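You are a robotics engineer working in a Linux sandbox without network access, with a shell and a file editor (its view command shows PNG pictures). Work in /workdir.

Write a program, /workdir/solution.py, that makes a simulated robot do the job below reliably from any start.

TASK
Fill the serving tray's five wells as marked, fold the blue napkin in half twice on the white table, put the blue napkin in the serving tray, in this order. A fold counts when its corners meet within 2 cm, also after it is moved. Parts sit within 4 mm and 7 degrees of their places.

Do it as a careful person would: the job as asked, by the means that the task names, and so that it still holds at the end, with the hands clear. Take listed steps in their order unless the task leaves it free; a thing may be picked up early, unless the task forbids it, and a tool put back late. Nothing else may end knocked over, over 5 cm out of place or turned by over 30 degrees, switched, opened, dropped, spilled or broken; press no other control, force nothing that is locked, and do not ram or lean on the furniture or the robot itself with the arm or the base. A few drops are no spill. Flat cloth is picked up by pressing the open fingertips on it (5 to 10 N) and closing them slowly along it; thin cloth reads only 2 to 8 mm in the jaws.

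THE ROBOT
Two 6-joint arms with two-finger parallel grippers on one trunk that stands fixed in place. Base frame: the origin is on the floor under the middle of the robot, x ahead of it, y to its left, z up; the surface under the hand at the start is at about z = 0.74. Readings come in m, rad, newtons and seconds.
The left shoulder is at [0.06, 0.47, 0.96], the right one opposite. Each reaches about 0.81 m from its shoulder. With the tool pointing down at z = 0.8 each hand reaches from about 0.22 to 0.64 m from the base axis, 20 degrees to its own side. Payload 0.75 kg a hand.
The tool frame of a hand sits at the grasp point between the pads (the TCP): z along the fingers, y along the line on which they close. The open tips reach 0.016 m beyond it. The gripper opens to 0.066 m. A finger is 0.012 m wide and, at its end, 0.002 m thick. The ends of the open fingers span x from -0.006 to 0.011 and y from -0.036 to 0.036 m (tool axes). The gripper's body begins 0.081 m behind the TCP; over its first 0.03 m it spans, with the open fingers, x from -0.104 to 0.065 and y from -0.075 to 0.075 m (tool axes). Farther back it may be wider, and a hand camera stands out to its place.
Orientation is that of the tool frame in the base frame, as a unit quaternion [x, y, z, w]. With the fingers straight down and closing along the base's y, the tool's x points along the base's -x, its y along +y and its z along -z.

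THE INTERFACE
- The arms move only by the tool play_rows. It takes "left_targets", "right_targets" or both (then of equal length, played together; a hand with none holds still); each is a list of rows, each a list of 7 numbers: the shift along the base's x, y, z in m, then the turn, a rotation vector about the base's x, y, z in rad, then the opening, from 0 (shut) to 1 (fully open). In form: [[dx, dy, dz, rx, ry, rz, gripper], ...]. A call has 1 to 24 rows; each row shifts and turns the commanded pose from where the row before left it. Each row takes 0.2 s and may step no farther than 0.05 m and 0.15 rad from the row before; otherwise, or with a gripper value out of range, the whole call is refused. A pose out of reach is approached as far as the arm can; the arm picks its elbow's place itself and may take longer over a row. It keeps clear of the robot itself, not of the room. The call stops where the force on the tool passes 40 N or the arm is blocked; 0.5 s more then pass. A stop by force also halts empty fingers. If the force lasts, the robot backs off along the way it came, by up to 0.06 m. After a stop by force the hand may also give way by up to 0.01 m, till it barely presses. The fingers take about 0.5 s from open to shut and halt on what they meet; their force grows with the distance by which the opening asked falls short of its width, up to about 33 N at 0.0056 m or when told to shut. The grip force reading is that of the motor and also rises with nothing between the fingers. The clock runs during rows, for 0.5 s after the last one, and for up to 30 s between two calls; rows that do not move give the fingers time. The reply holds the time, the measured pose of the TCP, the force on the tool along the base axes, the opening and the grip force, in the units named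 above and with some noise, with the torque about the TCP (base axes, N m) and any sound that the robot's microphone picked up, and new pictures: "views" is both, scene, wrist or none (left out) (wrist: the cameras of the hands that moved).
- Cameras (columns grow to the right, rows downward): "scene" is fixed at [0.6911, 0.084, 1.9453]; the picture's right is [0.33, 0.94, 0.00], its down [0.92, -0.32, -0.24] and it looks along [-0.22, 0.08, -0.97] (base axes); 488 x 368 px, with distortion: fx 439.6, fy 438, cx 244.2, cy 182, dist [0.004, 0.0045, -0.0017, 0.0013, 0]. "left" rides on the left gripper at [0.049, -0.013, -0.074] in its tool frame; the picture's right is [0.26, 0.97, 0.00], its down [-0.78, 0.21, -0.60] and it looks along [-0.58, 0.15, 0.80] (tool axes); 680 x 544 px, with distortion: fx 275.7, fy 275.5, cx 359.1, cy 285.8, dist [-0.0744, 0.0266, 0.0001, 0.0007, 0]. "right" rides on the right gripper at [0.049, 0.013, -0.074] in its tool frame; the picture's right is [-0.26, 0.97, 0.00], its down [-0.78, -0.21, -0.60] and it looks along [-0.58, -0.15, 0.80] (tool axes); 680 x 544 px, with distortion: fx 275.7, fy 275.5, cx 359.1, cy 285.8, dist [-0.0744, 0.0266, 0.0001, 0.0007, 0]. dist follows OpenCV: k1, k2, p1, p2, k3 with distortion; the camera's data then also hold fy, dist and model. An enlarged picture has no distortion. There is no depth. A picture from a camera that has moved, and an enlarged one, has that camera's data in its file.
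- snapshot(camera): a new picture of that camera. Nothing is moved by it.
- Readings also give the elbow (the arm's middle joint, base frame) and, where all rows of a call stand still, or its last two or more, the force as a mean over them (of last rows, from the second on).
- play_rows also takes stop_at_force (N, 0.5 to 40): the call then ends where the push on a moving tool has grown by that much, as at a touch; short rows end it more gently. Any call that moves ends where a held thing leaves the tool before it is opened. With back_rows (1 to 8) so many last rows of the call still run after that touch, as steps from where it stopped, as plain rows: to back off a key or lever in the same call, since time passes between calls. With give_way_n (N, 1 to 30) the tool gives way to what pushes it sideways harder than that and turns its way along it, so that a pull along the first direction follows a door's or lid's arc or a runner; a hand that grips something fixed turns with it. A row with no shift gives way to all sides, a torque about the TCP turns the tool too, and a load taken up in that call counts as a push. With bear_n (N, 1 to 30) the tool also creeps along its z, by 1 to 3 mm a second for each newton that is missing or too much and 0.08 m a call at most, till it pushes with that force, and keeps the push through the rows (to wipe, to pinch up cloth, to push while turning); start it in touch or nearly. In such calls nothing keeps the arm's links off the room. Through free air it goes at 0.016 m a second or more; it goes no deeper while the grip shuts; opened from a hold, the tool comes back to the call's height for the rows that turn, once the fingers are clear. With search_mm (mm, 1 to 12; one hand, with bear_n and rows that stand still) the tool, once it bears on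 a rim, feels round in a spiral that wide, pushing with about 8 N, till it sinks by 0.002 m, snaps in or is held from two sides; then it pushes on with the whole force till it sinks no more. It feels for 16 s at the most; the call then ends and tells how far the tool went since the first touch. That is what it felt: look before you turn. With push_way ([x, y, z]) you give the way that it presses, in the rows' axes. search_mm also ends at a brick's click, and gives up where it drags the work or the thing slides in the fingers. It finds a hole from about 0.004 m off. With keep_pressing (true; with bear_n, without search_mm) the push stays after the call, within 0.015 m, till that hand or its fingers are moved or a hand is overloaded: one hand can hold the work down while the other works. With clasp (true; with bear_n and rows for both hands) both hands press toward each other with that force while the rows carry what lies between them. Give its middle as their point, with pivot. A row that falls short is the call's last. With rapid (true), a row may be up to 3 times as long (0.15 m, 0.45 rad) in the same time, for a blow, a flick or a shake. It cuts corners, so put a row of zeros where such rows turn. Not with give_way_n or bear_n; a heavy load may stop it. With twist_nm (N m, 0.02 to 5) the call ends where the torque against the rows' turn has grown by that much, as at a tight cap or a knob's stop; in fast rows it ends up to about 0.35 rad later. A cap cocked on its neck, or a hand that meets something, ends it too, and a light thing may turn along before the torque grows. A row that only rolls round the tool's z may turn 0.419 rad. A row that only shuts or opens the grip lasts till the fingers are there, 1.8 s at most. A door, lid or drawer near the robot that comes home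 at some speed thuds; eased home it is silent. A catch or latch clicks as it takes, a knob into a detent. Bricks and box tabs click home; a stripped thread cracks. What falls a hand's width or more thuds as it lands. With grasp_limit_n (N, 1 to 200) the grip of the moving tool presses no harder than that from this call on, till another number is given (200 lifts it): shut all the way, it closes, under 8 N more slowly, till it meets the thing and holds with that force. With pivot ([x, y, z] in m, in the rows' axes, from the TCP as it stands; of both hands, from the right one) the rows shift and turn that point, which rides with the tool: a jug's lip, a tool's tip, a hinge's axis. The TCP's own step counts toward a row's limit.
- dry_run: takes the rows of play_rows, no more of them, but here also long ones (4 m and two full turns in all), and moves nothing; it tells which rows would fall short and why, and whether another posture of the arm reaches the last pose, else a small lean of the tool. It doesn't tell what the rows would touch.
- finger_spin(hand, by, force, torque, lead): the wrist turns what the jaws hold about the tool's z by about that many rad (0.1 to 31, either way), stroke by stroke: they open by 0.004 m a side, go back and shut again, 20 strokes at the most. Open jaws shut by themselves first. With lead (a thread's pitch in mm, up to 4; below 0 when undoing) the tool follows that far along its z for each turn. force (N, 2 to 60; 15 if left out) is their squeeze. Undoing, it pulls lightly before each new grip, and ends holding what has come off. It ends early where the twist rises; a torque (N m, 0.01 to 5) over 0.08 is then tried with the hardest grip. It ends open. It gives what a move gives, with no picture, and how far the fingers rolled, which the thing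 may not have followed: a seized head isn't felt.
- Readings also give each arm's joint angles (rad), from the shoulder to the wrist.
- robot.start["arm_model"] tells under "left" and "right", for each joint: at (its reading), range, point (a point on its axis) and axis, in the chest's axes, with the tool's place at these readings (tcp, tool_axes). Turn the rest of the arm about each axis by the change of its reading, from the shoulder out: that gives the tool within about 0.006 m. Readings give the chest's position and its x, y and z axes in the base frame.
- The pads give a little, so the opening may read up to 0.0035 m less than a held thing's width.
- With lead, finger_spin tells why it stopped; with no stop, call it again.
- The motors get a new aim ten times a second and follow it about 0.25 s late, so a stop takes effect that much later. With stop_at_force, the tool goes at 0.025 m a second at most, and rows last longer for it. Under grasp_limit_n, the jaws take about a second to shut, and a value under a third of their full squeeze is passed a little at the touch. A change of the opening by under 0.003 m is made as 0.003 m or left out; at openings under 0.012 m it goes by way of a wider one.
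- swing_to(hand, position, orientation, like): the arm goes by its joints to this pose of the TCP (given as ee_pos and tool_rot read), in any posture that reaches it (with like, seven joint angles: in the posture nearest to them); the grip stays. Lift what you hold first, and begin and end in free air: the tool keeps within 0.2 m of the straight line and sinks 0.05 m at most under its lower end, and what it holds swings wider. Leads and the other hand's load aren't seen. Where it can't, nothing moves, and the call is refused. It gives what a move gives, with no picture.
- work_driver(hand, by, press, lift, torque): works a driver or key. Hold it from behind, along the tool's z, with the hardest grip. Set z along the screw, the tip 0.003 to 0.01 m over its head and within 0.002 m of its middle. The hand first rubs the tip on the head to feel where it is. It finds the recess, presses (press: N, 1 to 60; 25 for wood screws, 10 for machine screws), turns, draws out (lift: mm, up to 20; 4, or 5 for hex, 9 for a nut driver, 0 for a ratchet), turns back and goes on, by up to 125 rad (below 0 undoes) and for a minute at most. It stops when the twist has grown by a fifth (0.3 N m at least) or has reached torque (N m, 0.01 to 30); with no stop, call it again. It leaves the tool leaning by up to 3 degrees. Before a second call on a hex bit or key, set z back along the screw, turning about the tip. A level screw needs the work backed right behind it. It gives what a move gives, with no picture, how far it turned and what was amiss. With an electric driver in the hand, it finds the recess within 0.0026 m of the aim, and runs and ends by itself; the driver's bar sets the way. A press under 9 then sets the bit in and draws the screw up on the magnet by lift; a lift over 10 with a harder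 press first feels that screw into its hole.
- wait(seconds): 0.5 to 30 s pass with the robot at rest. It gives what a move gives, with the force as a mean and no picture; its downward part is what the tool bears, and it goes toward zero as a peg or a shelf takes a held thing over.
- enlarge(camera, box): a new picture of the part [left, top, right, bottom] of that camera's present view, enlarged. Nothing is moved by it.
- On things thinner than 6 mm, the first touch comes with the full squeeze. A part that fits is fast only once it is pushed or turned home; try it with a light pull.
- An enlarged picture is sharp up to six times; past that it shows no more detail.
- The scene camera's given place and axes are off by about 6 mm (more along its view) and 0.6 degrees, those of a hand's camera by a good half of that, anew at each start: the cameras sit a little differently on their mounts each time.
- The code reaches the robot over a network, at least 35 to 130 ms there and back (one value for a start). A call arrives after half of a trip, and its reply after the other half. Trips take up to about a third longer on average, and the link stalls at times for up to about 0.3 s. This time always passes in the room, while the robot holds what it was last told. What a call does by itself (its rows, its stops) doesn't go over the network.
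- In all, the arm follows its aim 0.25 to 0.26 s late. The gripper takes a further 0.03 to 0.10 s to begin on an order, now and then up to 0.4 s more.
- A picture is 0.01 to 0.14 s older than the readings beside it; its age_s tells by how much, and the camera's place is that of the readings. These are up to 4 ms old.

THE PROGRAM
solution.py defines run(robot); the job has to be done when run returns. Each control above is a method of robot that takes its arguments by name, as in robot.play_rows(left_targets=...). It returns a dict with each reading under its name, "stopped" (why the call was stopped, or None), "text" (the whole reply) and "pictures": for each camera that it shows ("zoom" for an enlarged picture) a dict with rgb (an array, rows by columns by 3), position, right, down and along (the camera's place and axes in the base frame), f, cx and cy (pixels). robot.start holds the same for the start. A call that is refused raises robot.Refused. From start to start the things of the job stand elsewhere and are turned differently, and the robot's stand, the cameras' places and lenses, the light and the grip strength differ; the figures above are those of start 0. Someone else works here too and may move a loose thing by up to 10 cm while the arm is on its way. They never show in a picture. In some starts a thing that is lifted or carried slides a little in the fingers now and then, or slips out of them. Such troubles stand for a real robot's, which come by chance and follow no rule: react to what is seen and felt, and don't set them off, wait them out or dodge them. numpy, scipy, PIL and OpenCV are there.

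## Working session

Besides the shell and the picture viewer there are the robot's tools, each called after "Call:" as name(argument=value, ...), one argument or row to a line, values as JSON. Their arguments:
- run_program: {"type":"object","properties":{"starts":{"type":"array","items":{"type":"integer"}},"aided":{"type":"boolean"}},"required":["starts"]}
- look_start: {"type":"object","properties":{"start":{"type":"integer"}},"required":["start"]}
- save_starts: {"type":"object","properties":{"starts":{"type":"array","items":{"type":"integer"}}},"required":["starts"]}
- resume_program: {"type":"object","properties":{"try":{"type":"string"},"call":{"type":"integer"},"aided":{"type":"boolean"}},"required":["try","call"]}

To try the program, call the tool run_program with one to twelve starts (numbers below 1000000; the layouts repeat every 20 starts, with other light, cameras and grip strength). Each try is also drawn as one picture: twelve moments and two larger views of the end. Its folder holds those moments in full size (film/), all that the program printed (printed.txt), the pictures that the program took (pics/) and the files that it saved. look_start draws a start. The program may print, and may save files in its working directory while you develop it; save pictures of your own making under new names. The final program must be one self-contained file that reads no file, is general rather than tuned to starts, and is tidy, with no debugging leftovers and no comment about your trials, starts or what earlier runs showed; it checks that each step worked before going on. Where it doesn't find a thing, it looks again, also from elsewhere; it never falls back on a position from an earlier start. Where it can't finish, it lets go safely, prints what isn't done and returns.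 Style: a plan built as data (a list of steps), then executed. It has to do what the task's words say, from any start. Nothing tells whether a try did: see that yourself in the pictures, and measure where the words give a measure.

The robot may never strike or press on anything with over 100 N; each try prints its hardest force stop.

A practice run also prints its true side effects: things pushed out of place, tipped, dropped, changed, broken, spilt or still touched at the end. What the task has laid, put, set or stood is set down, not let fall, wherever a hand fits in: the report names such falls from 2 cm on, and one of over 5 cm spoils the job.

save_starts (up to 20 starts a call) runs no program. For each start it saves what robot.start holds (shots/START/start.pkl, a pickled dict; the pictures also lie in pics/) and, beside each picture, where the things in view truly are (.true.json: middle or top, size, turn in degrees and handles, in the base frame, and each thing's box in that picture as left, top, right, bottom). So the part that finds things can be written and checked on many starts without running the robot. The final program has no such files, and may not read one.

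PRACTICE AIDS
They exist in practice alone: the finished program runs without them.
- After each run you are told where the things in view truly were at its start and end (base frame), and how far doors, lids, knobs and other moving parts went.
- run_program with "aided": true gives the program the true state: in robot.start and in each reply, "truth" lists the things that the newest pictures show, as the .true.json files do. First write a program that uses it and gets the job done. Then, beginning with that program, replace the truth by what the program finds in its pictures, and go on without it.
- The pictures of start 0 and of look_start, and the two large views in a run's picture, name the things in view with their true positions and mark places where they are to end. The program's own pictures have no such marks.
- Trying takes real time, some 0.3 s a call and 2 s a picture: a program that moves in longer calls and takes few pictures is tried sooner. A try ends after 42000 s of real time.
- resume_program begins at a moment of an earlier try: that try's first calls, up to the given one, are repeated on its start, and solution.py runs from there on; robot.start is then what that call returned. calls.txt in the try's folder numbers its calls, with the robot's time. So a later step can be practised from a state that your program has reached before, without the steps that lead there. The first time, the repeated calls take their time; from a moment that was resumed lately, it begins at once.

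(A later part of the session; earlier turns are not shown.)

View /workdir/dev/t.png

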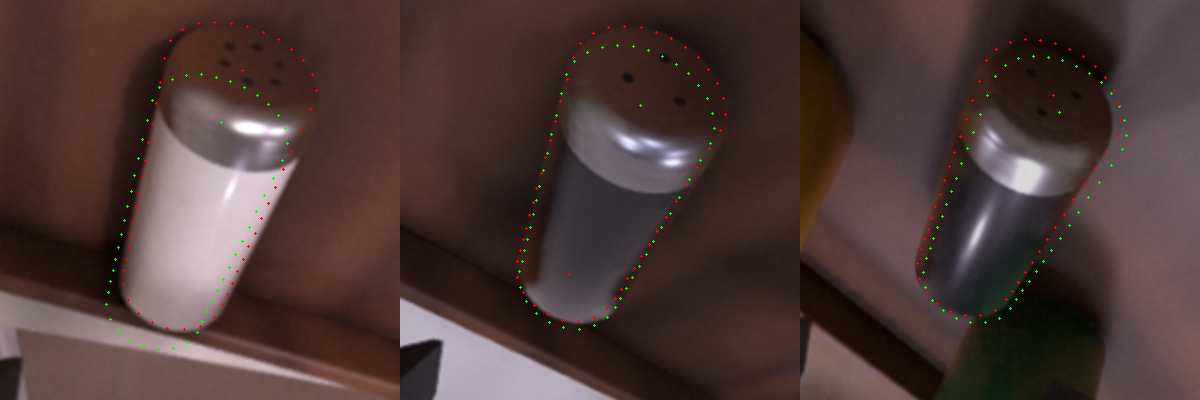

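```bash
cd /workdir && wc -l src/*.py && cat src/e_fill.py
```

```text
   252 src/a_geom.py
   428 src/b_arm.py
   165 src/c_cloth_see.py
   330 src/d_tray_see.py
   468 src/e_fill.py
   407 src/f_fold.py
   113 src/g_carry.py
   111 src/z_dev.py
  2274 total


# ---------------------------------------------------------------- filling the wells

DOWN = [0, 0, -1]
YAWS = np.radians(np.arange(0, 360, 12))
PAD = np.array([0.0025, 0.0, 0.0])
CRUISE_Z = TABLE_Z + 0.138
PARKS = {"left": ([0.24, 0.56, 1.0], [0.12, 0.70, 1.0]), "right": ([0.24, -0.50, 1.0], [0.12, -0.66, 1.0])}
FURNITURE = np.array([[[-0.3, -0.7, 0.0], [0.19, 0.7, 0.84]], [[0.0, -1.0, 0.0], [1.2, 1.0, TABLE_Z]]])
HAND_BOXES = np.array([[[-0.026, -0.076, -0.098], [0.026, 0.076, -0.068]], [[-0.106, -0.023, -0.135], [-0.03, 0.023, -0.092]],
                       [[0.02, -0.03, -0.088], [0.066, 0.03, -0.062]], [[-0.03, -0.03, -0.23], [0.03, 0.03, -0.098]]])
HAND_POINTS = np.concatenate([grid(*np.linspace(low, high, 5).T) for low, high in HAND_BOXES])


class Cramped(Trouble):
    """There is no room for the hand at a part."""


def finger_points(opening):
    """Points on the fingers and in the space that they close on, in the tool's frame."""
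    return np.array([(x, share * (opening / 2 + 0.003 + 0.34 * back), TIP[2] - back) for back in np.arange(0, 0.085, 0.007)
                     for x in np.linspace(-0.002 - 0.35 * back, 0.009 + 0.2 * back, 3) for share in np.linspace(-1, 1, 5)])


def hand_points(opening):
    """Points on the hand, in the tool's frame."""
    return np.r_[HAND_POINTS, finger_points(opening)]


def cruising(arm, tool):
    """This pose, raised if need be till the hand clears all that stands on the table."""
    return arm.leaning(raised(tool, max(0.0, CRUISE_Z - tool[2, 3])), spare=0.008)


def park(body, arms, place=0):
    """Takes the hands out of the scene camera's way."""
    body.travel({arm: [cruising(arm, arm.tool), pose(PARKS[arm.name][place], pointing_down(-0.3 * arm.hand))] for arm in arms})


class Tray:
    """Where the tray stands and where the top of each part is; the parts' frames are kept in the tray's frame."""

    def __init__(self):
        self.frame, self.tops, self.seated, self.mistakes = np.eye(4), {}, set(), []

    def top(self, part):
        return self.frame @ self.tops[part]

    def seat(self, part):
        """Where the part's top is when it stands in its well."""
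        return self.frame @ pose([part.well_x, WELL_Y, WELL_FLOOR + part.height])

    def is_seated(self, view, part):
        top, match = refine_top(view, part, self.seat(part), np.eye(6)[:2], 0.006)
        note("seated?", part.name, round(match, 2), 1e3 * gap(self.seat(part), top)[:2])
        least = FAINT_MATCH if part in self.seated else FAIR_MATCH
        return match > least and np.linalg.norm(gap(self.seat(part), top)[:2]) < 0.004

    def put(self, part, top):
        self.tops[part] = inverse(self.frame) @ top

    def survey(self, body):
        """Finds the tray and its parts from above, with the arms parked elsewhere if something is missing."""
        for place in range(2):
            park(body, body.arms.values(), place)
            rough = spot_tray(body.scene_view())
            view = body.scene_view(apply(rough, np.c_[CORNER_SIGNS * (TRAY_HALF + 0.04), np.zeros(4)]))
            found = fit_tray(view, rough)
            if found is None:
                continue
            self.frame, shift = found
            body.scene_shift += shift
            view.camera[:3, 3] += shift
            tops = {part: self.seat(part) for part in PARTS if self.is_seated(view, part)}
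            self.seated = set(tops)
            for part in PARTS:
                top = None if part in tops else spot_part(view, part, self.frame, tops, self.mistakes)
                if top is not None:
                    tops[part] = top
            self.tops = {part: inverse(self.frame) @ top for part, top in tops.items()}
            if len(tops) == len(PARTS):
                break
        if not self.tops:
            raise Trouble("the tray and its parts are not in sight")
        return view

    def look(self, body, arm, loose=0.001):
        """The hand camera's picture, placed by the tray's edges in it; None if they are not where they should be."""
        view = body.hand_view(arm)
        for part in self.tops:
            ends = [apply(self.top(part), part.radius * ring(12) - UP * depth) for depth in (0, part.height)]
            cv2.fillConvexPoly(view.hidden, cv2.convexHull(view.project(np.concatenate(ends)).astype(np.int32)), 1)
        for slide in (loose, 0.004):
            moved = arm.take_bearings(view, lambda eye: tray_edges(apply(inverse(self.frame), eye)).moved(self.frame), slide)
            if moved is not None:
                self.frame = moved @ self.frame
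                return body.hand_view(arm)
        return None

    def clearance(self, points, apart=None):
        """How near these points come to the tray and the parts other than apart."""
        local = apply(inverse(self.frame), points)
        distances = [box_distance(local, TRAY_BOXES)]
        for part, top in self.tops.items():
            if part != apart:
                x, y, z = apply(inverse(top), local).T
                beyond = np.c_[np.hypot(x, y) - part.radius, z, -z - part.height]
                distances.append(np.linalg.norm(np.maximum(beyond, 0), axis=1).min())
        return min(distances)


def get_bearings(body, tray):
    """Finds the tray and the parts, learns how the left hand truly lies, and tells the two shakers apart."""
    arm, views = body.left, [tray.survey(body)]
    for turned, aside in ((-0.7, 0.03), (0.7, -0.03), (0.0, 0.06), (-1.4, -0.06)):
        middle = tray.frame[:3, 3] + UP * 0.165
        yaw = arm.bearing(middle) + turned
        over = arm.leaning(pose(middle + aside * np.cross(UP, level(arm.bearing(middle))), pointing_down(yaw)), spare=0.03)
        body.travel({arm: over}, {arm: FULL_OPENING}, views="wrist")
        views += filter(None, [tray.look(body, arm)])
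        if len(views) > 2:
            break
    if len(views) < 2:
        raise Trouble("the left hand's camera does not find the tray")
    loose = [part for part in (PEPPER, SALT) if part in tray.tops and part not in tray.seated]
    lights = sorted((side_light(views, part, tray.top(part)), index) for index, part in enumerate(loose))
    note("shakers", lights)
    if len(loose) == 2:
        tray.tops[PEPPER], tray.tops[SALT] = [tray.tops[loose[index]] for _, index in lights]
    elif loose and not tray.seated & {PEPPER, SALT}:
        tray.tops[SALT if lights[0][0] > 0.24 else PEPPER] = tray.tops.pop(loose[0])


def holding(part, top, axes):
    """The tool's pose when it holds the part whose top is there."""
    return pose(top[:3, 3] - UP * part.depth - axes[:3, :3] @ PAD, axes)


def wide_opening(part):
    return min(FULL_OPENING, 2 * part.radius + 0.022)


def unease(arm, tray, part, tool, opening):
    """What speaks against this pose of the hand at the part: little room and a stretched arm; infinite if it can't be."""
    if arm.span(tool) > LONGEST_SPAN - 0.012:
        return np.inf
    fingers = np.maximum(apply(tool, finger_points(opening)), [-np.inf, -np.inf, TABLE_Z + FLOOR_TOP + 0.014])
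    points = np.r_[apply(tool, HAND_POINTS), fingers]
    room = min(tray.clearance(points, part), box_distance(points, FURNITURE))
    if room < 0.002 or not arm.reaches(tool):
        return np.inf
    return 0.008 / min(room, 0.014) + 12 * max(0.0, arm.span(tool) - 0.54)


def repeats(tool, tried):
    """How many of the tried poses are like this one."""
    return sum(np.linalg.norm(gap(tool, other)) < 0.3 for other in tried)


def choose_grips(arm, tray, part, tried):
    """The tool's axes for taking the part and for seating it: equally leant, in reach, clear, and with a good view.

    Those like the tried ones are shunned.
    """
    landmarks = apply(tray.frame, tray_edges(UP).points)

    def options(top, lean, opening):
        for yaw in YAWS:
            tool = holding(part, top, pointing_down(yaw, lean))
            cost = unease(arm, tray, part, tool, opening)
            if cost < np.inf:
                x, y, z = apply(inverse(tool @ arm.mount), landmarks).T
                in_view = (abs(x) < 1.1 * z) & (abs(y + 0.6 * z) < 0.4 * z)
                yield cost + 20 / (in_view.sum() + 8) + 0.4 * repeats(tool, tried), arm.angles_for(tool)[5], tool

    choices = []
    for lean in np.radians([0, 8, -8, 16, -16, 22, -22, 28, -28, 33, -33, 38, -38, 43, -43]):
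        if choices and min(choice[0] for choice in choices) < 1.4 + 1.5 * abs(lean):
            break
        if part.holes and lean < -0.3:
            continue
        places = list(options(tray.seat(part), lean, 2 * part.radius + 0.008))
        for cost, roll, pick in options(tray.top(part), lean, wide_opening(part)) if places else ():
            choices += [(cost + more + 1.5 * abs(lean) + 0.2 * abs(end - roll) + 0.05 * abs(roll - arm.angles[5]), pick, place)
                        for more, end, place in places if abs(end - roll) < 2.2]
    if not choices:
        raise Cramped(f"there is no room to hold the {part.name}")
    cost, pick, place = min(choices, key=lambda choice: choice[0])
    note("grips", part.name, round(cost, 2), "lean", np.degrees(np.arccos(min(1, -pick[2, 2]))).round(), np.sign(pick[2, 0]), np.degrees([arm.angles_for(t)[5] for t in (pick, place)]), "room", round(1e3 * tray.clearance(apply(pick, hand_points(wide_opening(part))), part)), round(1e3 * tray.clearance(apply(place, hand_points(2 * part.radius + 0.008)), part)))
    return pick, place


def take_part(body, tray, part, axes):
    """Grips the part where it stands; returns the frame of its top in the tool's frame, or None if that failed."""
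    arm = body.left

    def over(height):
        return raised(holding(part, tray.top(part), axes), height + part.depth + TIP[2])

    def sight(*searches):
        view, top = tray.look(body, arm) or body.hand_view(arm), tray.top(part)
        for match, reach in searches:
            top, score = refine_top(view, part, top, np.eye(6)[:2], reach, match)
            note("sighted", part.name, round(score, 2), 1e3 * gap(tray.top(part), top)[:2], 1e3 * gap(holding(part, top, axes), arm.tool)[:3])
            if score < LEAST_MATCH:
                tray.mistakes.append(tray.tops[part])
                return False
        tray.put(part, top)
        return True

    body.travel({arm: [cruising(arm, arm.tool), cruising(arm, over(0.02)), over(0.02)]}, {arm: wide_opening(part)}, views="wrist")
    if not sight((top_match, 0.015)):
        return None
    if np.linalg.norm(gap(arm.tool, over(0.02))[:2]) > 0.006:
        body.travel({arm: over(0.016)})
    body.ease(arm, PAD, apply(over(0.005), PAD), 0.012, views="wrist")
    if not sight((top_match, 0.005), (close_match, 0.003)):
        return None
    goal = apply(tray.top(part), -UP * part.depth)
    if not body.ease(arm, PAD, goal, 0.012) and apply(arm.tool, PAD)[2] < goal[2] + 0.005:
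        body.grip({arm: 0.0}, rows=3, views="wrist")
        if abs(arm.width - 2 * part.radius + 0.001) < 0.005 and sight((close_match, 0.005)):
            return inverse(arm.tool) @ tray.top(part)
        body.grip({arm: wide_opening(part)})
    body.move({arm: raised(arm.tool, 0.04)}, step=0.02)
    return None


def carry_way(arm, tray, part, held, goal):
    """The lowest way to the goal on which the hand and the part in it clear the other things."""
    foot = apply(held, np.concatenate([part.radius * ring(12) - UP * share * part.height for share in (0, 0.5, 1)]))
    points = np.r_[hand_points(arm.width), foot]
    for height in np.arange(goal[2, 3], goal[2, 3] + 0.09, 0.008):
        ends = [raised(tool, max(0.0, height - tool[2, 3])) for tool in (arm.tool, goal)]
        if min(tray.clearance(apply(tool, points), part) for tool in arm.way_between(*ends, 0.01)[:-1] or ends) > 0.012:
            break
    return [*ends, goal]


def find_in_hand(view, part, top, across):
    """The frame of the held part's top, expected at top, with across the line on which the fingers close.

    None if the part has tilted or slid too far to be seated.
    """
    keep("hand", view, part, top, across)
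    ways = np.array([[*np.cross(across, UP), 0, 0, 0], [*UP, 0, 0, 0], [0, 0, 0, *(25 * across)]])
    slid, best = refine_top(view, part, top, ways if part.wall else np.eye(6)[:2], 0.008, close_match)
    same, step = close_match(view, part, top, np.zeros((1, 6)), 0.0008)[0], gap(top, slid)
    note("in hand", round(same, 2), round(best, 2), 1e3 * step)
    if same > max(LEAST_MATCH, best - 0.15):
        return top
    slight = np.linalg.norm(step[3:]) < 0.06 if part.wall else np.linalg.norm(step[:2]) < 0.003
    return slid if slight and best > LEAST_MATCH else None


def seat_part(body, tray, part, held, axes):
    """Lowers the held part into its well and lets go; False, with the hand raised, if it slides or does not go in."""
    arm, depth = body.left, BLOCK_TOP - WELL_FLOOR

    def over_well():
        top = pose(tray.seat(part)[:3, 3] + UP * (depth + 0.018), axes[:3, :3] @ held[:3, :3])
        return nudged(top, np.r_[0, 0, 0, np.cross(top[:3, 2], UP)]) @ inverse(held)

    def rim():
        return apply(tray.frame, [part.well_x, WELL_Y, BLOCK_TOP])

    def foot():
        """The place of the part's foot from the middle of the well's rim, by a look at both."""
        nonlocal held
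        tray.put(part, arm.tool @ held)
        view = tray.look(body, arm) if arm.width > part.radius else None
        top = view and find_in_hand(view, part, arm.tool @ held, arm.tool[:3, 1])
        if top is None:
            raise Trouble(f"the {part.name} or the tray has moved")
        held = inverse(arm.tool) @ top
        note("foot", part.name, 1e3 * (apply(top, -UP * part.height) - rim()))
        return apply(top, -UP * part.height) - rim()

    def lower(height):
        body.ease(arm, apply(held, -UP * part.height), rim() + UP * height, 0.004, views="wrist")
        return foot()

    def enters():
        for height in (0.006, 0.004, 0.003, 0.002):
            if np.linalg.norm(lower(height)[:2]) < 0.0008:
                break
        if lower(-0.005)[2] > -0.0025:
            return False
        body.ease(arm, apply(held, -UP * part.height), rim() + UP * (0.001 - depth), 0.004)
        reached = apply(arm.tool @ held, -UP * part.height) - rim(); note("reached", 1e3 * reached)
        return reached[2] < -0.0085 and np.linalg.norm(reached[:2]) < 0.003

    try:
        body.travel({arm: carry_way(arm, tray, part, held, over_well())}, step=0.03, views="wrist")
        if np.linalg.norm(foot()[:2]) > 0.006:
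            body.travel({arm: over_well()})
        lower(0.011)
        if not any(enters() for _ in range(3)):
            raise Trouble(f"the {part.name} is caught on the rim")
    except Trouble as trouble:
        print(f"Trying again: {trouble}.")
        note("NOT SEATED", trouble)
        body.move({arm: raised(arm.tool, 0.03)}, step=0.015)
        return False
    body.grip({arm: 2 * part.radius + 0.008}, rows=2)
    body.travel({arm: raised(arm.aim_tool, 0.045)}, step=0.015, views="wrist")
    tray.put(part, tray.seat(part))
    return True


def free_spots(tray, part):
    """The few places on the bay's floor that are farthest from the rim and from the other parts."""
    spots = apply(tray.frame, BAY_MIDDLE + grid(np.linspace(-0.09, 0.09, 5), np.linspace(-0.06, 0.06, 4), [0]))
    others = [tray.top(other)[:3, 3] for other in tray.tops if other != part]
    rooms = np.linalg.norm((spots[:, None] - np.reshape(others, (-1, 3)))[..., :2], axis=2).min(1, initial=0.1)
    return spots[rooms > min(0.08, 0.8 * rooms.max())]


def choose_place(arm, tray, part, start, held, goals):
    """Of the goals (costs and frames for the held part's top), the easiest from start: its cost and the tool's pose."""
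    angles, best = arm.angles_for(start), (np.inf, None)
    tools = [(cost + 2 * np.linalg.norm(gap(start, top @ inverse(held)) * np.repeat([1, 0.1], 3)), top @ inverse(held))
             for cost, top in goals]
    for cost, tool in sorted(tools, key=lambda each: each[0]):
        if cost < best[0]:
            cost += unease(arm, tray, part, tool, FULL_OPENING)
        if cost < best[0]:
            best = min(best, (cost + 0.15 * np.linalg.norm(arm.angles_for(tool) - angles), tool), key=lambda each: each[0])
    return best


def set_down(body, tray, part, held, place):
    """Lowers the held part at the tool's pose place till it touches, lets go and backs off."""
    arm = body.left
    with suppress(Trouble):
        body.travel({arm: carry_way(arm, tray, part, held, raised(place, 0.04))}, step=0.03, views="wrist")
        tray.put(part, arm.tool @ held)
        tray.look(body, arm)
        body.travel({arm: raised(place, 0.012)}, step=0.015)
        body.grip({arm: 0.0}, rows=8, bear_n=2, push_way=DOWN)
    body.grip({arm: min(FULL_OPENING, arm.width + 0.022)}, rows=4)
    body.move({arm: arm.leaning(raised(arm.tool @ pose(-0.035 * UP), 0.02))}, step=0.015, views="wrist")


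def put_back(body, tray, part, held):
    """Stands the held part on a free spot in the bay, where it rights itself if it has tilted in the fingers."""
    arm = body.left
    if tray.look(body, arm) is None:
        tray.survey(body)
    goals = [(0.0, standing(part, spot, yaw)) for spot in free_spots(tray, part) for yaw in YAWS]
    place = choose_place(arm, tray, part, arm.tool, held, goals)[1]
    if place is None:
        raise Trouble(f"there is no room to put the {part.name} down")
    set_down(body, tray, part, held, place)


def side_grips(arm, tray, part, top, leans, rolls=(0,), by_ends=False, tried=()):
    """Ways to grip the lying part, easiest first: each a cost, the tool's pose, the held frame and the width to grip."""
    yaw, grips = heading(top[:3, 2]), []
    width, depth = (part.height, part.height / 2) if by_ends else (2 * part.radius, 0.3 * part.height)
    opening, ground = min(FULL_OPENING, width + 0.018), axis_points(part, top)[2, 2] - part.foot
    for lean, roll, side in grid(np.radians(leans), np.radians(rolls), [-1, 1]):
        axes = pointing_down(yaw + (side + 1 + by_ends) * np.pi / 2, side * lean)
        rolled = top @ pose(axes=turn(UP * roll))
        tool = rolled @ inverse(top) @ pose(apply(top, -depth * UP) - axes @ (TIP - 0.01 * UP), axes)
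        tool = raised(tool, max(0.0, ground + 0.001 - apply(tool, finger_points(opening))[:, 2].min()))
        cost = unease(arm, tray, part, tool, opening) + 2 * abs(roll) + 0.5 * by_ends + 1.5 * repeats(tool, tried)
        grips += [(cost, tool, inverse(tool) @ rolled, width)] * bool(cost < np.inf)
    return sorted(grips, key=lambda grip: grip[0])


def choose_righting(arm, tray, part, tried):
    """A grip on the lying part and the tool's pose that stands it up, or else lays it where there is room for that."""
    top, spots, slant = tray.top(part), free_spots(tray, part), 0.35 * np.arctan2(2 * part.foot, part.height)

    def ranked(grips, goals):
        options = [(choose_place(arm, tray, part, pick, held, goals), cost, pick, held, width) for cost, pick, held, width in grips]
        return [(cost + more, pick, held, width, place) for (more, place), cost, pick, held, width in options if more < np.inf]

    leans = np.array([26, 32, 38]) - 0.7 * np.degrees(np.arcsin(top[2, 2]))
    options = ranked(side_grips(arm, tray, part, top, leans, (0, -12, 12), tried=tried)[:6],
                     [(0.0, standing(part, spot, yaw, slant)) for spot in spots for yaw in YAWS])
    if not any(option[0] < 3.5 for option in options):
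        leans = (0, -15, 15, -30, 30)
        grips = side_grips(arm, tray, part, top, leans, (0, -12, 12, -20, 20), tried=tried)[:2]
        grips += side_grips(arm, tray, part, top, leans, by_ends=True, tried=tried)[:2 * (part.height < 0.056)]
        frames = [lying(part, spot, arm.bearing(spot) + np.pi + turned) for spot in spots for turned in (0, -0.7, 0.7, -1.3, 1.3)]
        options += ranked(grips, [(1.5 + grip[0], frame) for frame in frames for grip in side_grips(arm, tray, part, frame, (32,))[:1]])
    if not options:
        raise Cramped(f"the {part.name} has fallen over where the hand cannot take it")
    note("righting", [round(each[0], 2) for each in options])
    return min(options, key=lambda option: option[0])[1:]


def stand_up(body, tray, part, tried):
    """Takes the part that has fallen over and stands it in the bay, if need be by way of a better place to lie."""
    arm = body.left
    for _ in range(3):
        pick, held, width, place = choose_righting(arm, tray, part, tried)
        note("pick lean", np.degrees(np.arccos(-pick[2, 2])).round(), ints(pick[:3, 3]), np.degrees(arm.angles_for(pick)[3:]).round(), "place lean", np.degrees(np.arccos(-place[2, 2])).round(), ints(place[:3, 3]), np.degrees(arm.angles_for(place)[3:]).round(), "width", width, "RELAY" * int(lies(place @ held)))
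        opening, in_part = min(FULL_OPENING, width + 0.018), inverse(tray.top(part)) @ pick
        way = [cruising(arm, arm.tool), cruising(arm, pick), raised(pick, 0.025 + 2 * part.radius)]
        body.travel({arm: way}, {arm: opening}, views="wrist")
        view = tray.look(body, arm) or body.hand_view(arm)
        top, match = refine_lying(view, part, tray.top(part), tray.frame, 0.01)
        step = gap(tray.top(part), top); note("lying sighted", round(match, 2), 1e3 * step); keep("lying", view, part, tray.top(part))
        if match < FAIR_MATCH:
            tray.mistakes.append(tray.tops[part])
            return
        tray.put(part, top)
        pick = top @ in_part
        if np.linalg.norm(step[3:]) < 0.2 and unease(arm, tray, part, pick, opening) < np.inf:
            break
    else:
        return
    tried.append(pick)
    body.travel({arm: raised(pick, 2 * part.radius)})
    if not body.move({arm: pick}, step=0.01, rest=1) and arm.tool[2, 3] < pick[2, 3] + 0.005:
        note("at pick", ints(gap(pick, arm.tool)[:3]))
        body.grip({arm: 0.0}, rows=3, views="wrist")
        if abs(arm.width - width + 0.001) < 0.006:
            return set_down(body, tray, part, held, place)
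        body.grip({arm: opening})
    body.move({arm: raised(arm.tool, 0.06)}, step=0.02)


def move_to_well(body, tray, part, tried):
    """One go at taking the standing part to its well; if it does not go in, it is stood in the bay again."""
    arm = body.left
    pick, place = choose_grips(arm, tray, part, tried)
    tried += [pick, place]
    held = take_part(body, tray, part, pick)
    if held is None:
        return
    if seat_part(body, tray, part, held, place):
        tray.seated.add(part)
        if not tray.is_seated(tray.look(body, arm) or body.hand_view(arm), part):
            tray.seated.remove(part)
    elif arm.width > part.radius:
        put_back(body, tray, part, held)


def fill_well(body, tray, part, waiting=()):
    """Brings the part into its well; if it is not where it was seen, slides or is lost, it is sought and taken again.

    Where there is no room for the hand, the nearest of the other parts that is not waiting for this one goes first.
    """
    tried = []
    for attempt in range(9):
        if attempt:
            get_bearings(body, tray)
        try:
            if part in tray.tops and lies(tray.top(part)):
                print(f"The {part.name} has fallen over.")
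                stand_up(body, tray, part, tried)
            elif part in tray.tops and part not in tray.seated:
                move_to_well(body, tray, part, tried)
        except Cramped:
            others = set(tray.tops) - tray.seated - {part, *waiting}
            if not others:
                raise
            nearest = min(others, key=lambda other: np.linalg.norm(gap(tray.top(part), tray.top(other))[:2]))
            with suppress(Cramped):
                fill_well(body, tray, nearest, (part, *waiting))
        if part in tray.seated:
            return
    raise Trouble(f"the {part.name} is not in its well")
```

```bash
cd /workdir && cat src/d_tray_see.py
```

```text
# ---------------------------------------------------------------- seeing the tray and its parts

# The tray's frame lies on the table under its middle, with x along the row of wells and y toward that row.
TRAY_HALF = np.array([0.1495, 0.165])
BLOCK_Y, BLOCK_TOP, RIM_TOP, FLOOR_TOP, WELL_FLOOR = 0.075, 0.032, 0.0242, 0.006, 0.018
WELL_Y, LABEL_Y, LABEL_HALF = 0.1283, 0.087, np.array([0.02235, 0.00776])
BAY_MIDDLE, BAY_HALF = np.array([0.0, -0.0415, FLOOR_TOP]), np.array([0.141, 0.115])
TRAY_BOXES = np.array([[[-0.15, 0.073, 0], [0.15, 0.165, BLOCK_TOP]], [[-0.15, -0.165, 0], [0.15, -0.156, RIM_TOP]],
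                       [[-0.15, -0.165, 0], [-0.141, 0.075, RIM_TOP]], [[0.141, -0.165, 0], [0.15, 0.075, RIM_TOP]],
                       [[-0.15, -0.165, 0], [0.15, 0.165, FLOOR_TOP]]])
WELL_LOOK, SIDE_LOOK = (0.45, 0.5, 0.5, 0.0), (0.5, 0.75, 0.9, 0.5)
CORNER_SIGNS = np.array([[-1, -1], [1, -1], [1, 1], [-1, 1]])

# A part's top is a bright ring as wide as its wall, or a cap with holes; hue is log(red / green) and log(blue / green)
# there. It is held depth below its top. Its well lies behind the label with its name, which has the given look.
Part = namedtuple("Part", "name radius foot height wall holes hue contrast depth well_x well_radius label")
GLASS = Part("juice glass", 0.028, 0.0245, 0.080, 0.0024, 0, (0.05, 0.0), 0.1, 0.009, -0.11246, 0.02733, (-0.46, -0.77, -0.91, 0.4))
DIP = Part("dip pot", 0.025, 0.0215, 0.046, 0.003, 0, (-0.4, -0.3), 0.3, 0.003, -0.04316, 0.02436, (0.09, -0.54, -0.36, 0.25))
BUTTER = Part("butter pot", 0.0215, 0.018, 0.042, 0.003, 0, (0.15, -0.9), 0.3, 0.003, 0.02012, 0.02084, (-0.64, -0.76, -0.15, 0.35))
SALT = Part("salt shaker", 0.013, 0.013, 0.0535, 0.0, 6, (0.03, 0.0), 0.4, 0.011, 0.07341, 0.01531, (-0.69, -0.91, -1.03, 0.45))
PEPPER = Part("pepper shaker", 0.013, 0.013, 0.0535, 0.0, 3, (0.03, 0.0), 0.4, 0.011, 0.12135, 0.01518, (0.6, 0.43, 0.3, 0.0))
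PARTS = (BUTTER, DIP, SALT, PEPPER, GLASS)
HOLE_RING, CAP_RISE = 0.0055, 0.0012
ROLLING_WAYS = np.eye(6)[[0, 1, 5]] * [1, 1, 1, 30, 30, 30]
FAINT_MATCH, LEAST_MATCH, FAIR_MATCH, SURE_MATCH, WHITE_SHARE = 0.22, 0.3, 0.38, 0.68, 0.8


def ring(count):
    angles = np.arange(count) * 2 * np.pi / count
    return np.stack([np.cos(angles), np.sin(angles), 0 * angles], 1)


def standing(part, ground, yaw, slant=0.0):
    """The frame of the part's top when it stands at this point, slanting toward yaw."""
    axes = turn(UP * yaw) @ turn(Y * slant)
    return pose(ground + UP * part.foot * np.sin(slant) + axes[:, 2] * part.height, axes)


def lying(part, ground, yaw):
    """The frame of the part's top when it lies on its side over this point, with its top toward yaw."""
    axes = turn(UP * yaw) @ turn(Y * np.arctan2(part.height, part.radius - part.foot))
    return pose(ground + UP * (part.radius + part.foot) / 2 + axes[:, 2] * part.height / 2, axes)


def lies(top):
    return top[2, 2] < 0.85


def box_distance(points, boxes):
    beyond = np.maximum(boxes[:, 0] - points[:, None], points[:, None] - boxes[:, 1])
    return np.linalg.norm(np.maximum(beyond, 0), axis=2).min()


def ground_height(points):
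    """How high a part stands at these places in the tray's frame: on the table, in the bay, on the block or in a well."""
    on_tray = (abs(points[:, :2]) < TRAY_HALF).all(1)
    in_well = np.min([np.hypot(points[:, 0] - part.well_x, points[:, 1] - WELL_Y) for part in PARTS], 0) < 0.012
    return np.select([in_well, on_tray & (points[:, 1] > BLOCK_Y), on_tray], [WELL_FLOOR + 0.003, BLOCK_TOP, FLOOR_TOP], 0.0)


def beyond_bay(points):
    """How far these points of the tray's frame lie outside its bay."""
    return (abs(points - BAY_MIDDLE)[..., :2] - BAY_HALF).max(-1)


def propped(part, top, tray):
    """The frame of the lying part's top if, with its foot in the bay, it rests on whatever edge it reaches across."""
    local = inverse(tray) @ top
    foot, yaw = axis_points(part, local)[2], heading(local[:3, 2])
    if beyond_bay(foot) > -0.5 * part.foot:
        return top
    underside = np.linspace([part.foot, 0, -part.height], [part.radius, 0, -0.004], 20)
    for slant in np.arange(np.arctan2(part.height, part.radius - part.foot), 0.6, -0.035):
        local = standing(part, np.r_[foot[:2], FLOOR_TOP], yaw, slant)
        if box_distance(apply(local, underside), TRAY_BOXES[:4]) > 0:
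            break
    return tray @ local


def axis_points(part, top):
    """The top, middle and foot of the part."""
    return apply(top, np.outer([0, -0.5, -1], UP * part.height))


def tray_edges(eye):
    """The tray's edges as seen from this point, all in the tray's frame."""
    edges = Edges()
    for part in PARTS:
        edges += Edges.circle([part.well_x, WELL_Y, BLOCK_TOP], part.well_radius, WELL_LOOK, 24)
        corners = np.c_[[part.well_x, LABEL_Y] + CORNER_SIGNS * LABEL_HALF, [BLOCK_TOP] * 4]
        for index, count in enumerate((11, 4, 11, 4)):
            edges += Edges.line(corners[index], corners[(index + 1) % 4], part.label, count)
    x, y = TRAY_HALF
    corners = np.array([[-x, -y], [x, -y], [x, BLOCK_Y], [x, y], [-x, y], [-x, BLOCK_Y]])
    for start, end in zip(corners, np.roll(corners, -1, 0)):
        facing = np.cross([*(end - start), 0], UP)[:2] @ (eye[:2] - start) > 0
        height = 0 if facing else BLOCK_TOP if min(start[1], end[1]) >= BLOCK_Y else RIM_TOP
        edges += Edges.line([*start, height], [*end, height], SIDE_LOOK, int(np.linalg.norm(end - start) / 0.008))
    return edges


def spot_tray(view):
    """The tray's frame, roughly: where its brown shape and its two coloured labels match the picture best."""
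    plan = Map(view, (0.0, -0.6), (1.1, 0.85), TABLE_Z + RIM_TOP, 0.005)
    red, green, blue = np.moveaxis(np.log(plan.shade + 0.03), -1, 0)
    brown = np.clip((red - blue - 0.15) / 0.15, 0, 1) * (green < -0.6) * (red > green)
    layers = np.dstack([brown, blue > -0.4, green - red > 0.25, (green - blue > 0.5) & (green > -0.8)]).astype(np.float32)
    offsets = np.arange(-48, 49) * plan.cell
    options = []
    for yaw in np.radians(np.arange(0, 360, 4)):
        local = (grid(offsets, offsets, [0]) @ turn(UP * yaw)).reshape(len(offsets), len(offsets), 3)[..., :2]
        beyond = (abs(local) - TRAY_HALF).max(-1)
        labels = [(abs(local - [part.well_x, LABEL_Y]) < LABEL_HALF + 0.002).all(-1) for part in (DIP, BUTTER)]
        shapes = [beyond < 0, (beyond > 0) & (beyond < 0.02), *labels]
        template = np.dstack([shape * weight / shape.sum() for shape, weight in zip(shapes, (3, 1, 0.6, 0.6))])
        _, score, _, cell = cv2.minMaxLoc(cv2.matchTemplate(layers, template.astype(np.float32), cv2.TM_CCORR))
        options.append((score, yaw, plan.place(np.add(cell, 48))[0]))
    _, yaw, middle = max(options, key=lambda option: option[0])
    return flat(middle, yaw)


def fit_tray(view, frame):
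    """The tray's frame from a rough one, and how far the scene camera has to be moved for its size to be right.

    None if the tray is not there.
    """
    camera = inverse(frame) @ view.camera
    edges, shifts = tray_edges(camera[:3, 3]), np.arange(-0.018, 0.0181, 0.003)
    rough = best_camera(view, edges, camera, np.zeros(3), grid(shifts, shifts, [0], [0], [0], 4 * shifts), 3)
    steps = np.c_[np.eye(6)[:, [0, 1, 5]] * [0.01, 0.01, 0.05], np.r_[0.015 * unit(rough[:3, 3]), 0, 0, 0]]
    fit = Fit(view, lambda x: edges, lambda x: nudged(rough, steps @ x, np.zeros(3)), np.zeros(4), (5, 3, 3))
    note("tray fit", fit.count, round(fit.share, 2), 1e3 * steps @ fit.x)
    if fit.share < 0.45:
        return None
    frame = view.camera @ inverse(nudged(rough, steps[:, :3] @ fit.x[:3], np.zeros(3)))
    return frame, frame[:3, :3] @ steps[:3, 3] * fit.x[3]


def circle_colours(view, frame, steps, radii, count):
    """The log colours on circles round the frame's origin after each of the steps, and where the second is in view."""
    circles = (np.reshape(radii, (-1, 1, 1)) * ring(count)).reshape(-1, 3) @ frame[:3, :3].T
    points = frame[:3, 3] + steps[:, None, :3] + circles + np.cross(steps[:, None, 3:], circles)
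    pixels = view.project(points).reshape(len(steps), len(radii), count, 2)
    return np.log(view.colour(pixels) + 8), view.sees(pixels[:, 1])


def top_match(view, part, frame, steps, width):
    """How well the picture shows the part's top after each of these steps from the frame at its middle; 1 is best.

    The top is lighter than what lies beside it, unless that is white.
    """
    radii = part.radius + np.array([-width, width, width - part.wall, -width - part.wall][:4 if part.wall else 2])
    colours, seen = circle_colours(view, frame, steps, radii, 36)
    hues = colours[:, 0, :, ::2] - colours[:, 0, :, 1:2]
    light = colours[..., 1:].mean(-1) if part.hue[1] > -0.1 else colours[..., 1]
    rises = (light[:, ::2] - light[:, 1::2]) * np.where(colours[:, 1::2].min(-1) > np.log(WHITE_SHARE * view.white), -1, 1)
    rise = np.maximum(np.tanh(rises / part.contrast), -0.4).mean(1)
    return (rise * np.exp(-((hues - part.hue) ** 2).sum(-1) / 0.3) * seen).sum(1) / np.maximum(seen.sum(1), 22)


def outline(view, part, frame, count=48):
    """Points round the part as the camera sees it with its top at the frame, and the directions that lead out of it."""
    rims = apply(frame, np.r_[part.radius * ring(32), part.foot * ring(32) - UP * part.height])
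    hull = rims[cv2.convexHull(view.project(rims).astype(np.float32), returnPoints=False)[:, 0]]
    hull = np.r_[hull, hull[:1]]
    ways = np.r_[0, np.cumsum(np.linalg.norm(np.diff(view.project(hull), axis=0), axis=1))]
    points = np.stack([np.interp(np.arange(count) * ways[-1] / count, ways, values) for values in hull.T], 1)
    return points, unit(np.cross(np.roll(points, -1, 0) - np.roll(points, 1, 0), points - view.camera[:3, 3]))


def stepped(points, frame, steps):
    """The points after each of these small steps of the frame."""
    return points + steps[:, None, :3] + np.cross(steps[:, None, 3:], points - frame[:3, 3])


def outline_colours(view, part, frame, steps, width):
    """The log colours just inside and just outside the part's outline after each of the steps, and which are in view."""
    points, outward = outline(view, part, frame)
    pixels = [view.project(stepped(points, frame, steps) + side * width * outward) for side in (-1, 1)]
    return *(np.log(view.colour(each) + 8) for each in pixels), view.sees(pixels[1])


def outline_match(view, part, frame, steps, width):
    """How well the picture shows the part's outline after each of the steps, against any background."""
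    inner, outer, seen = outline_colours(view, part, frame, steps, 0.7 * width)
    return (np.tanh(np.linalg.norm(inner - outer, axis=-1) / 0.5) * seen).sum(1) / np.maximum(seen.sum(1), 24)


def close_match(view, part, frame, steps, width):
    """The same from near by: by both edges of a rim, by the holes in a cap, or by the outline if the cap is edge-on."""
    if part.wall:
        radii = part.radius + 0.45 * np.array([width, -width] * 2) - [0, 0, part.wall, part.wall]
        colours, _ = circle_colours(view, frame, steps, radii, 48)
        return np.tanh(np.linalg.norm(colours[:, ::2] - colours[:, 1::2], axis=-1) / (2 * part.contrast)).mean((1, 2))
    if unit(view.camera[:3, 3] - frame[:3, 3]) @ frame[:3, 2] < 0.5:
        return outline_match(view, part, frame, steps, width)
    colours, _ = circle_colours(view, frame @ pose(UP * CAP_RISE), steps, HOLE_RING + np.array([0, -0.002, 0.002]), 48)
    light = colours.mean(-1)
    dark = np.tanh((light[:, 1:].min(1) - light[:, 0]) / 0.5)
    dark -= np.maximum(np.roll(dark, 3, 1), np.roll(dark, -3, 1)).clip(0)
    return dark.clip(0).reshape(len(steps), part.holes, -1).mean(1).max(1)


def hue_match(view, part, colours):
    """Near 1 for those of the log colours that have the hue of the part's side."""
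    colours = colours - np.log(view.whites + 8)
    return np.exp(-((colours[..., ::2] - colours[..., 1:2] - part.hue) ** 2).sum(-1) / (0.1 + 0.3 * np.dot(part.hue, part.hue)))


def side_points(view, part, top, angles, depths):
    """Points on the part's side, at these angles from where it faces the camera and these depths below its top."""
    facing = heading(apply(inverse(top), view.camera[:3, 3]))
    return apply(top, [part.foot * level(facing + angle) - UP * depth for angle in angles for depth in depths])


def side_match(view, part, frame, steps, width):
    """How well the picture shows the lying part after each of the steps: by its hue, its outline and a shaker's cap."""
    inner, outer, _ = outline_colours(view, part, frame, steps, width + 0.002)
    change = inner - outer - 0.85 * (inner - outer).mean(-1, keepdims=True)
    depths = np.r_[0.003, 0.006, np.linspace(0.3, 0.85, 4) * part.height]
    points = side_points(view, part, frame, np.linspace(-0.8, 0.8, 5), depths)
    colours = np.log(view.colour(view.project(stepped(points, frame, steps))) + 8).reshape(len(steps), 5, -1, 3)
    score = np.sqrt(hue_match(view, part, colours).mean((1, 2)))
    score *= (np.tanh(np.linalg.norm(change, axis=-1) / 0.2) * np.sqrt(hue_match(view, part, inner))).mean(1)
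    if part.holes:
        light = np.quantile(colours[..., 1], 0.3, axis=1) - np.log(view.white)
        cap, side = light[:, :2].mean(1), light[:, 2:].mean(1)
        apart = np.tanh((side + 0.65) / 0.25)
        score *= (0.8 + 0.2 * np.tanh(np.sign(apart) * (side - cap) / 0.3)) * (0.5 + 0.5 * abs(apart))
    return score


def refine_top(view, part, frame, ways, reach, match=top_match):
    """The frame of the part's top, sought up to reach along each of the ways (steps of length 1), and its match."""
    for spacing, width in ((0.0015 if match is top_match else 0.001, 0.0014), (0.0004, 0.001), (0.00015, 0.0008)):
        offsets = spacing * np.arange(-round(reach / spacing), round(reach / spacing) + 1)
        steps = grid(*[offsets] * len(ways)) @ ways
        scores = match(view, part, frame, steps, width)
        frame, reach = nudged(frame, steps[scores.argmax()]), spacing
    return frame, scores.max()


def side_light(views, part, top):
    """How light the part's side is, from the pictures that show it; lying, it is better lit and gleams along its middle."""
    lights, weights = [], []
    for view in views:
        eye = apply(inverse(top), view.camera[:3, 3])
        angles = (-0.7, 0.7) if lies(top) else (0.0,)
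        pixels = view.project(side_points(view, part, top, angles, np.linspace(0.02, 0.04, 6)))
        lights.append(view.colour(pixels)[:, 2].reshape(-1, 6).mean(1).min() / view.white / len(angles))
        weights.append(view.sees(pixels).all() * np.clip((np.hypot(*eye[:2]) - part.radius) / np.linalg.norm(eye), 0, 0.37))
    return np.average(lights, weights=np.square(weights) + 1e-9)


def cap_contrast(view, part, top):
    """How much a shaker's side just below its top differs from that farther down, as it does at the cap."""
    points = side_points(view, part, top, np.linspace(-0.9, 0.9, 7), (0.0035, 0.006, 0.013, 0.016))
    light = np.log(view.colour(view.project(points))[:, 1] + 8).reshape(7, 2, 2).mean(2)
    return np.median(abs(light[:, 0] - light[:, 1]))


def refine_lying(view, part, top, tray, reach):
    """The frame of the top of the part that lies about there, and its match; its cap or its taper tells its ends apart."""
    ends = axis_points(part, top)
    options = []
    for yaw in heading(top[:3, 2]) + np.array([0, np.pi]):
        guess = lying(part, np.r_[ends[1, :2], ends[:, 2].min() - part.foot], yaw)
        for _ in range(4):
            guess, match = refine_top(view, part, guess, ROLLING_WAYS, reach, side_match)
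            resting = propped(part, guess, tray)
            if abs(resting[2, 2] - guess[2, 2]) < 0.06:
                break
            guess = resting
        fine, fit = refine_top(view, part, guess, ROLLING_WAYS, 0.003, outline_match)
        options.append((fit if part.wall else cap_contrast(view, part, guess) + cap_contrast(view, part, fine), fine, match))
    note("ends", [(round(float(e), 2), round(float(m), 2), round(np.degrees(heading(t[:3, 2]))), round(np.degrees(np.arccos(t[2, 2])))) for e, t, m in options])
    return max(options, key=lambda option: option[0])[1], max(option[2] for option in options)


def spot_standing(view, part, tray, places):
    """The frame of the part's top where it seems most to stand at one of the places, and its match."""
    off_rim = abs((abs(apply(inverse(tray), places)[:, :2]) - TRAY_HALF).max(1) + 0.0045) > 0.0045 + 0.7 * part.foot
    frame, steps = pose(UP * part.height), np.c_[places, 0 * places][off_rim]
    scores = np.concatenate([top_match(view, part, frame, chunk, 0.0015) for chunk in np.array_split(steps, 20)])
    top, match = refine_top(view, part, nudged(frame, steps[scores.argmax()]), np.eye(6)[:2], 0.003)
    return top, (match + scores.max()) / 2


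def spot_lying(view, part, tray, places):
    """The same for a part that lies on its side; its match is lowered to compare with that of a standing one."""
    colours = np.log(view.colour(view.project(places + UP * part.radius), 3) + 8)
    places = places[np.argsort(-hue_match(view, part, colours))[:max(1, (hue_match(view, part, colours) > 0.4).sum())]]
    guesses, middle = [], view.on_plane(view.size / 2, TABLE_Z)[0]
    for yaw in np.radians(np.arange(0, 360, 15)):
        chunks = np.array_split(np.c_[places - middle, 0 * places], len(places) // 500 + 1)
        scores = np.concatenate([side_match(view, part, lying(part, middle, yaw), chunk, 0.002) for chunk in chunks])
        guesses.append((scores.max(), places[scores.argmax()], yaw))
    options = [refine_lying(view, part, lying(part, place, yaw), tray, 0.005)
               for _, place, yaw in sorted(guesses, key=lambda guess: -guess[0])[:2]]
    top, match = max(options, key=lambda option: option[1])
    return top, match - (0.18 if part.wall else 0.08)


def spot_part(view, part, tray, others, mistakes):
    """The frame of the part's top on or near the tray, clear of the tops of the others; None if it is not seen.

    A find outside the bay counts for less, and so does one that is like an earlier mistake.
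    """
    best = (LEAST_MATCH, None)
    for in_bay in (True, False):
        for spot, spacing in ((spot_standing, 0.002), (spot_lying, 0.004)):
            offsets = np.arange(-0.24, 0.24, spacing)
            places = grid(offsets, offsets, [0])
            places = places[(beyond_bay(places) < -0.5 * part.foot) == in_bay]
            places = apply(tray, places + np.outer(ground_height(places), UP))
            for other, top in others.items():
                for point in axis_points(other, top)[:, :2]:
                    places = places[np.linalg.norm(places[:, :2] - point, axis=1) > 0.9 * (part.radius + other.radius)]
            top, match = spot(view, part, tray, places)
            local = inverse(tray) @ top
            beyond = beyond_bay(axis_points(part, local))
            match -= 0.1 * (beyond.max() > 0.004 if local[2, 2] < 0.15 else beyond[2] > -0.5 * part.foot)
            match -= 0.15 * sum(lies(each) == lies(top) and np.linalg.norm(gap(each, local)[:2]) < 0.01 for each in mistakes)
            note("spotted", part.name, spot.__name__, in_bay, round(match, 2), 1e3 * top[:3, 3])
            best = max(best, (match, top), key=lambda option: option[0])
            if best[0] > SURE_MATCH:
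                return best[1]
    return best[1]
```

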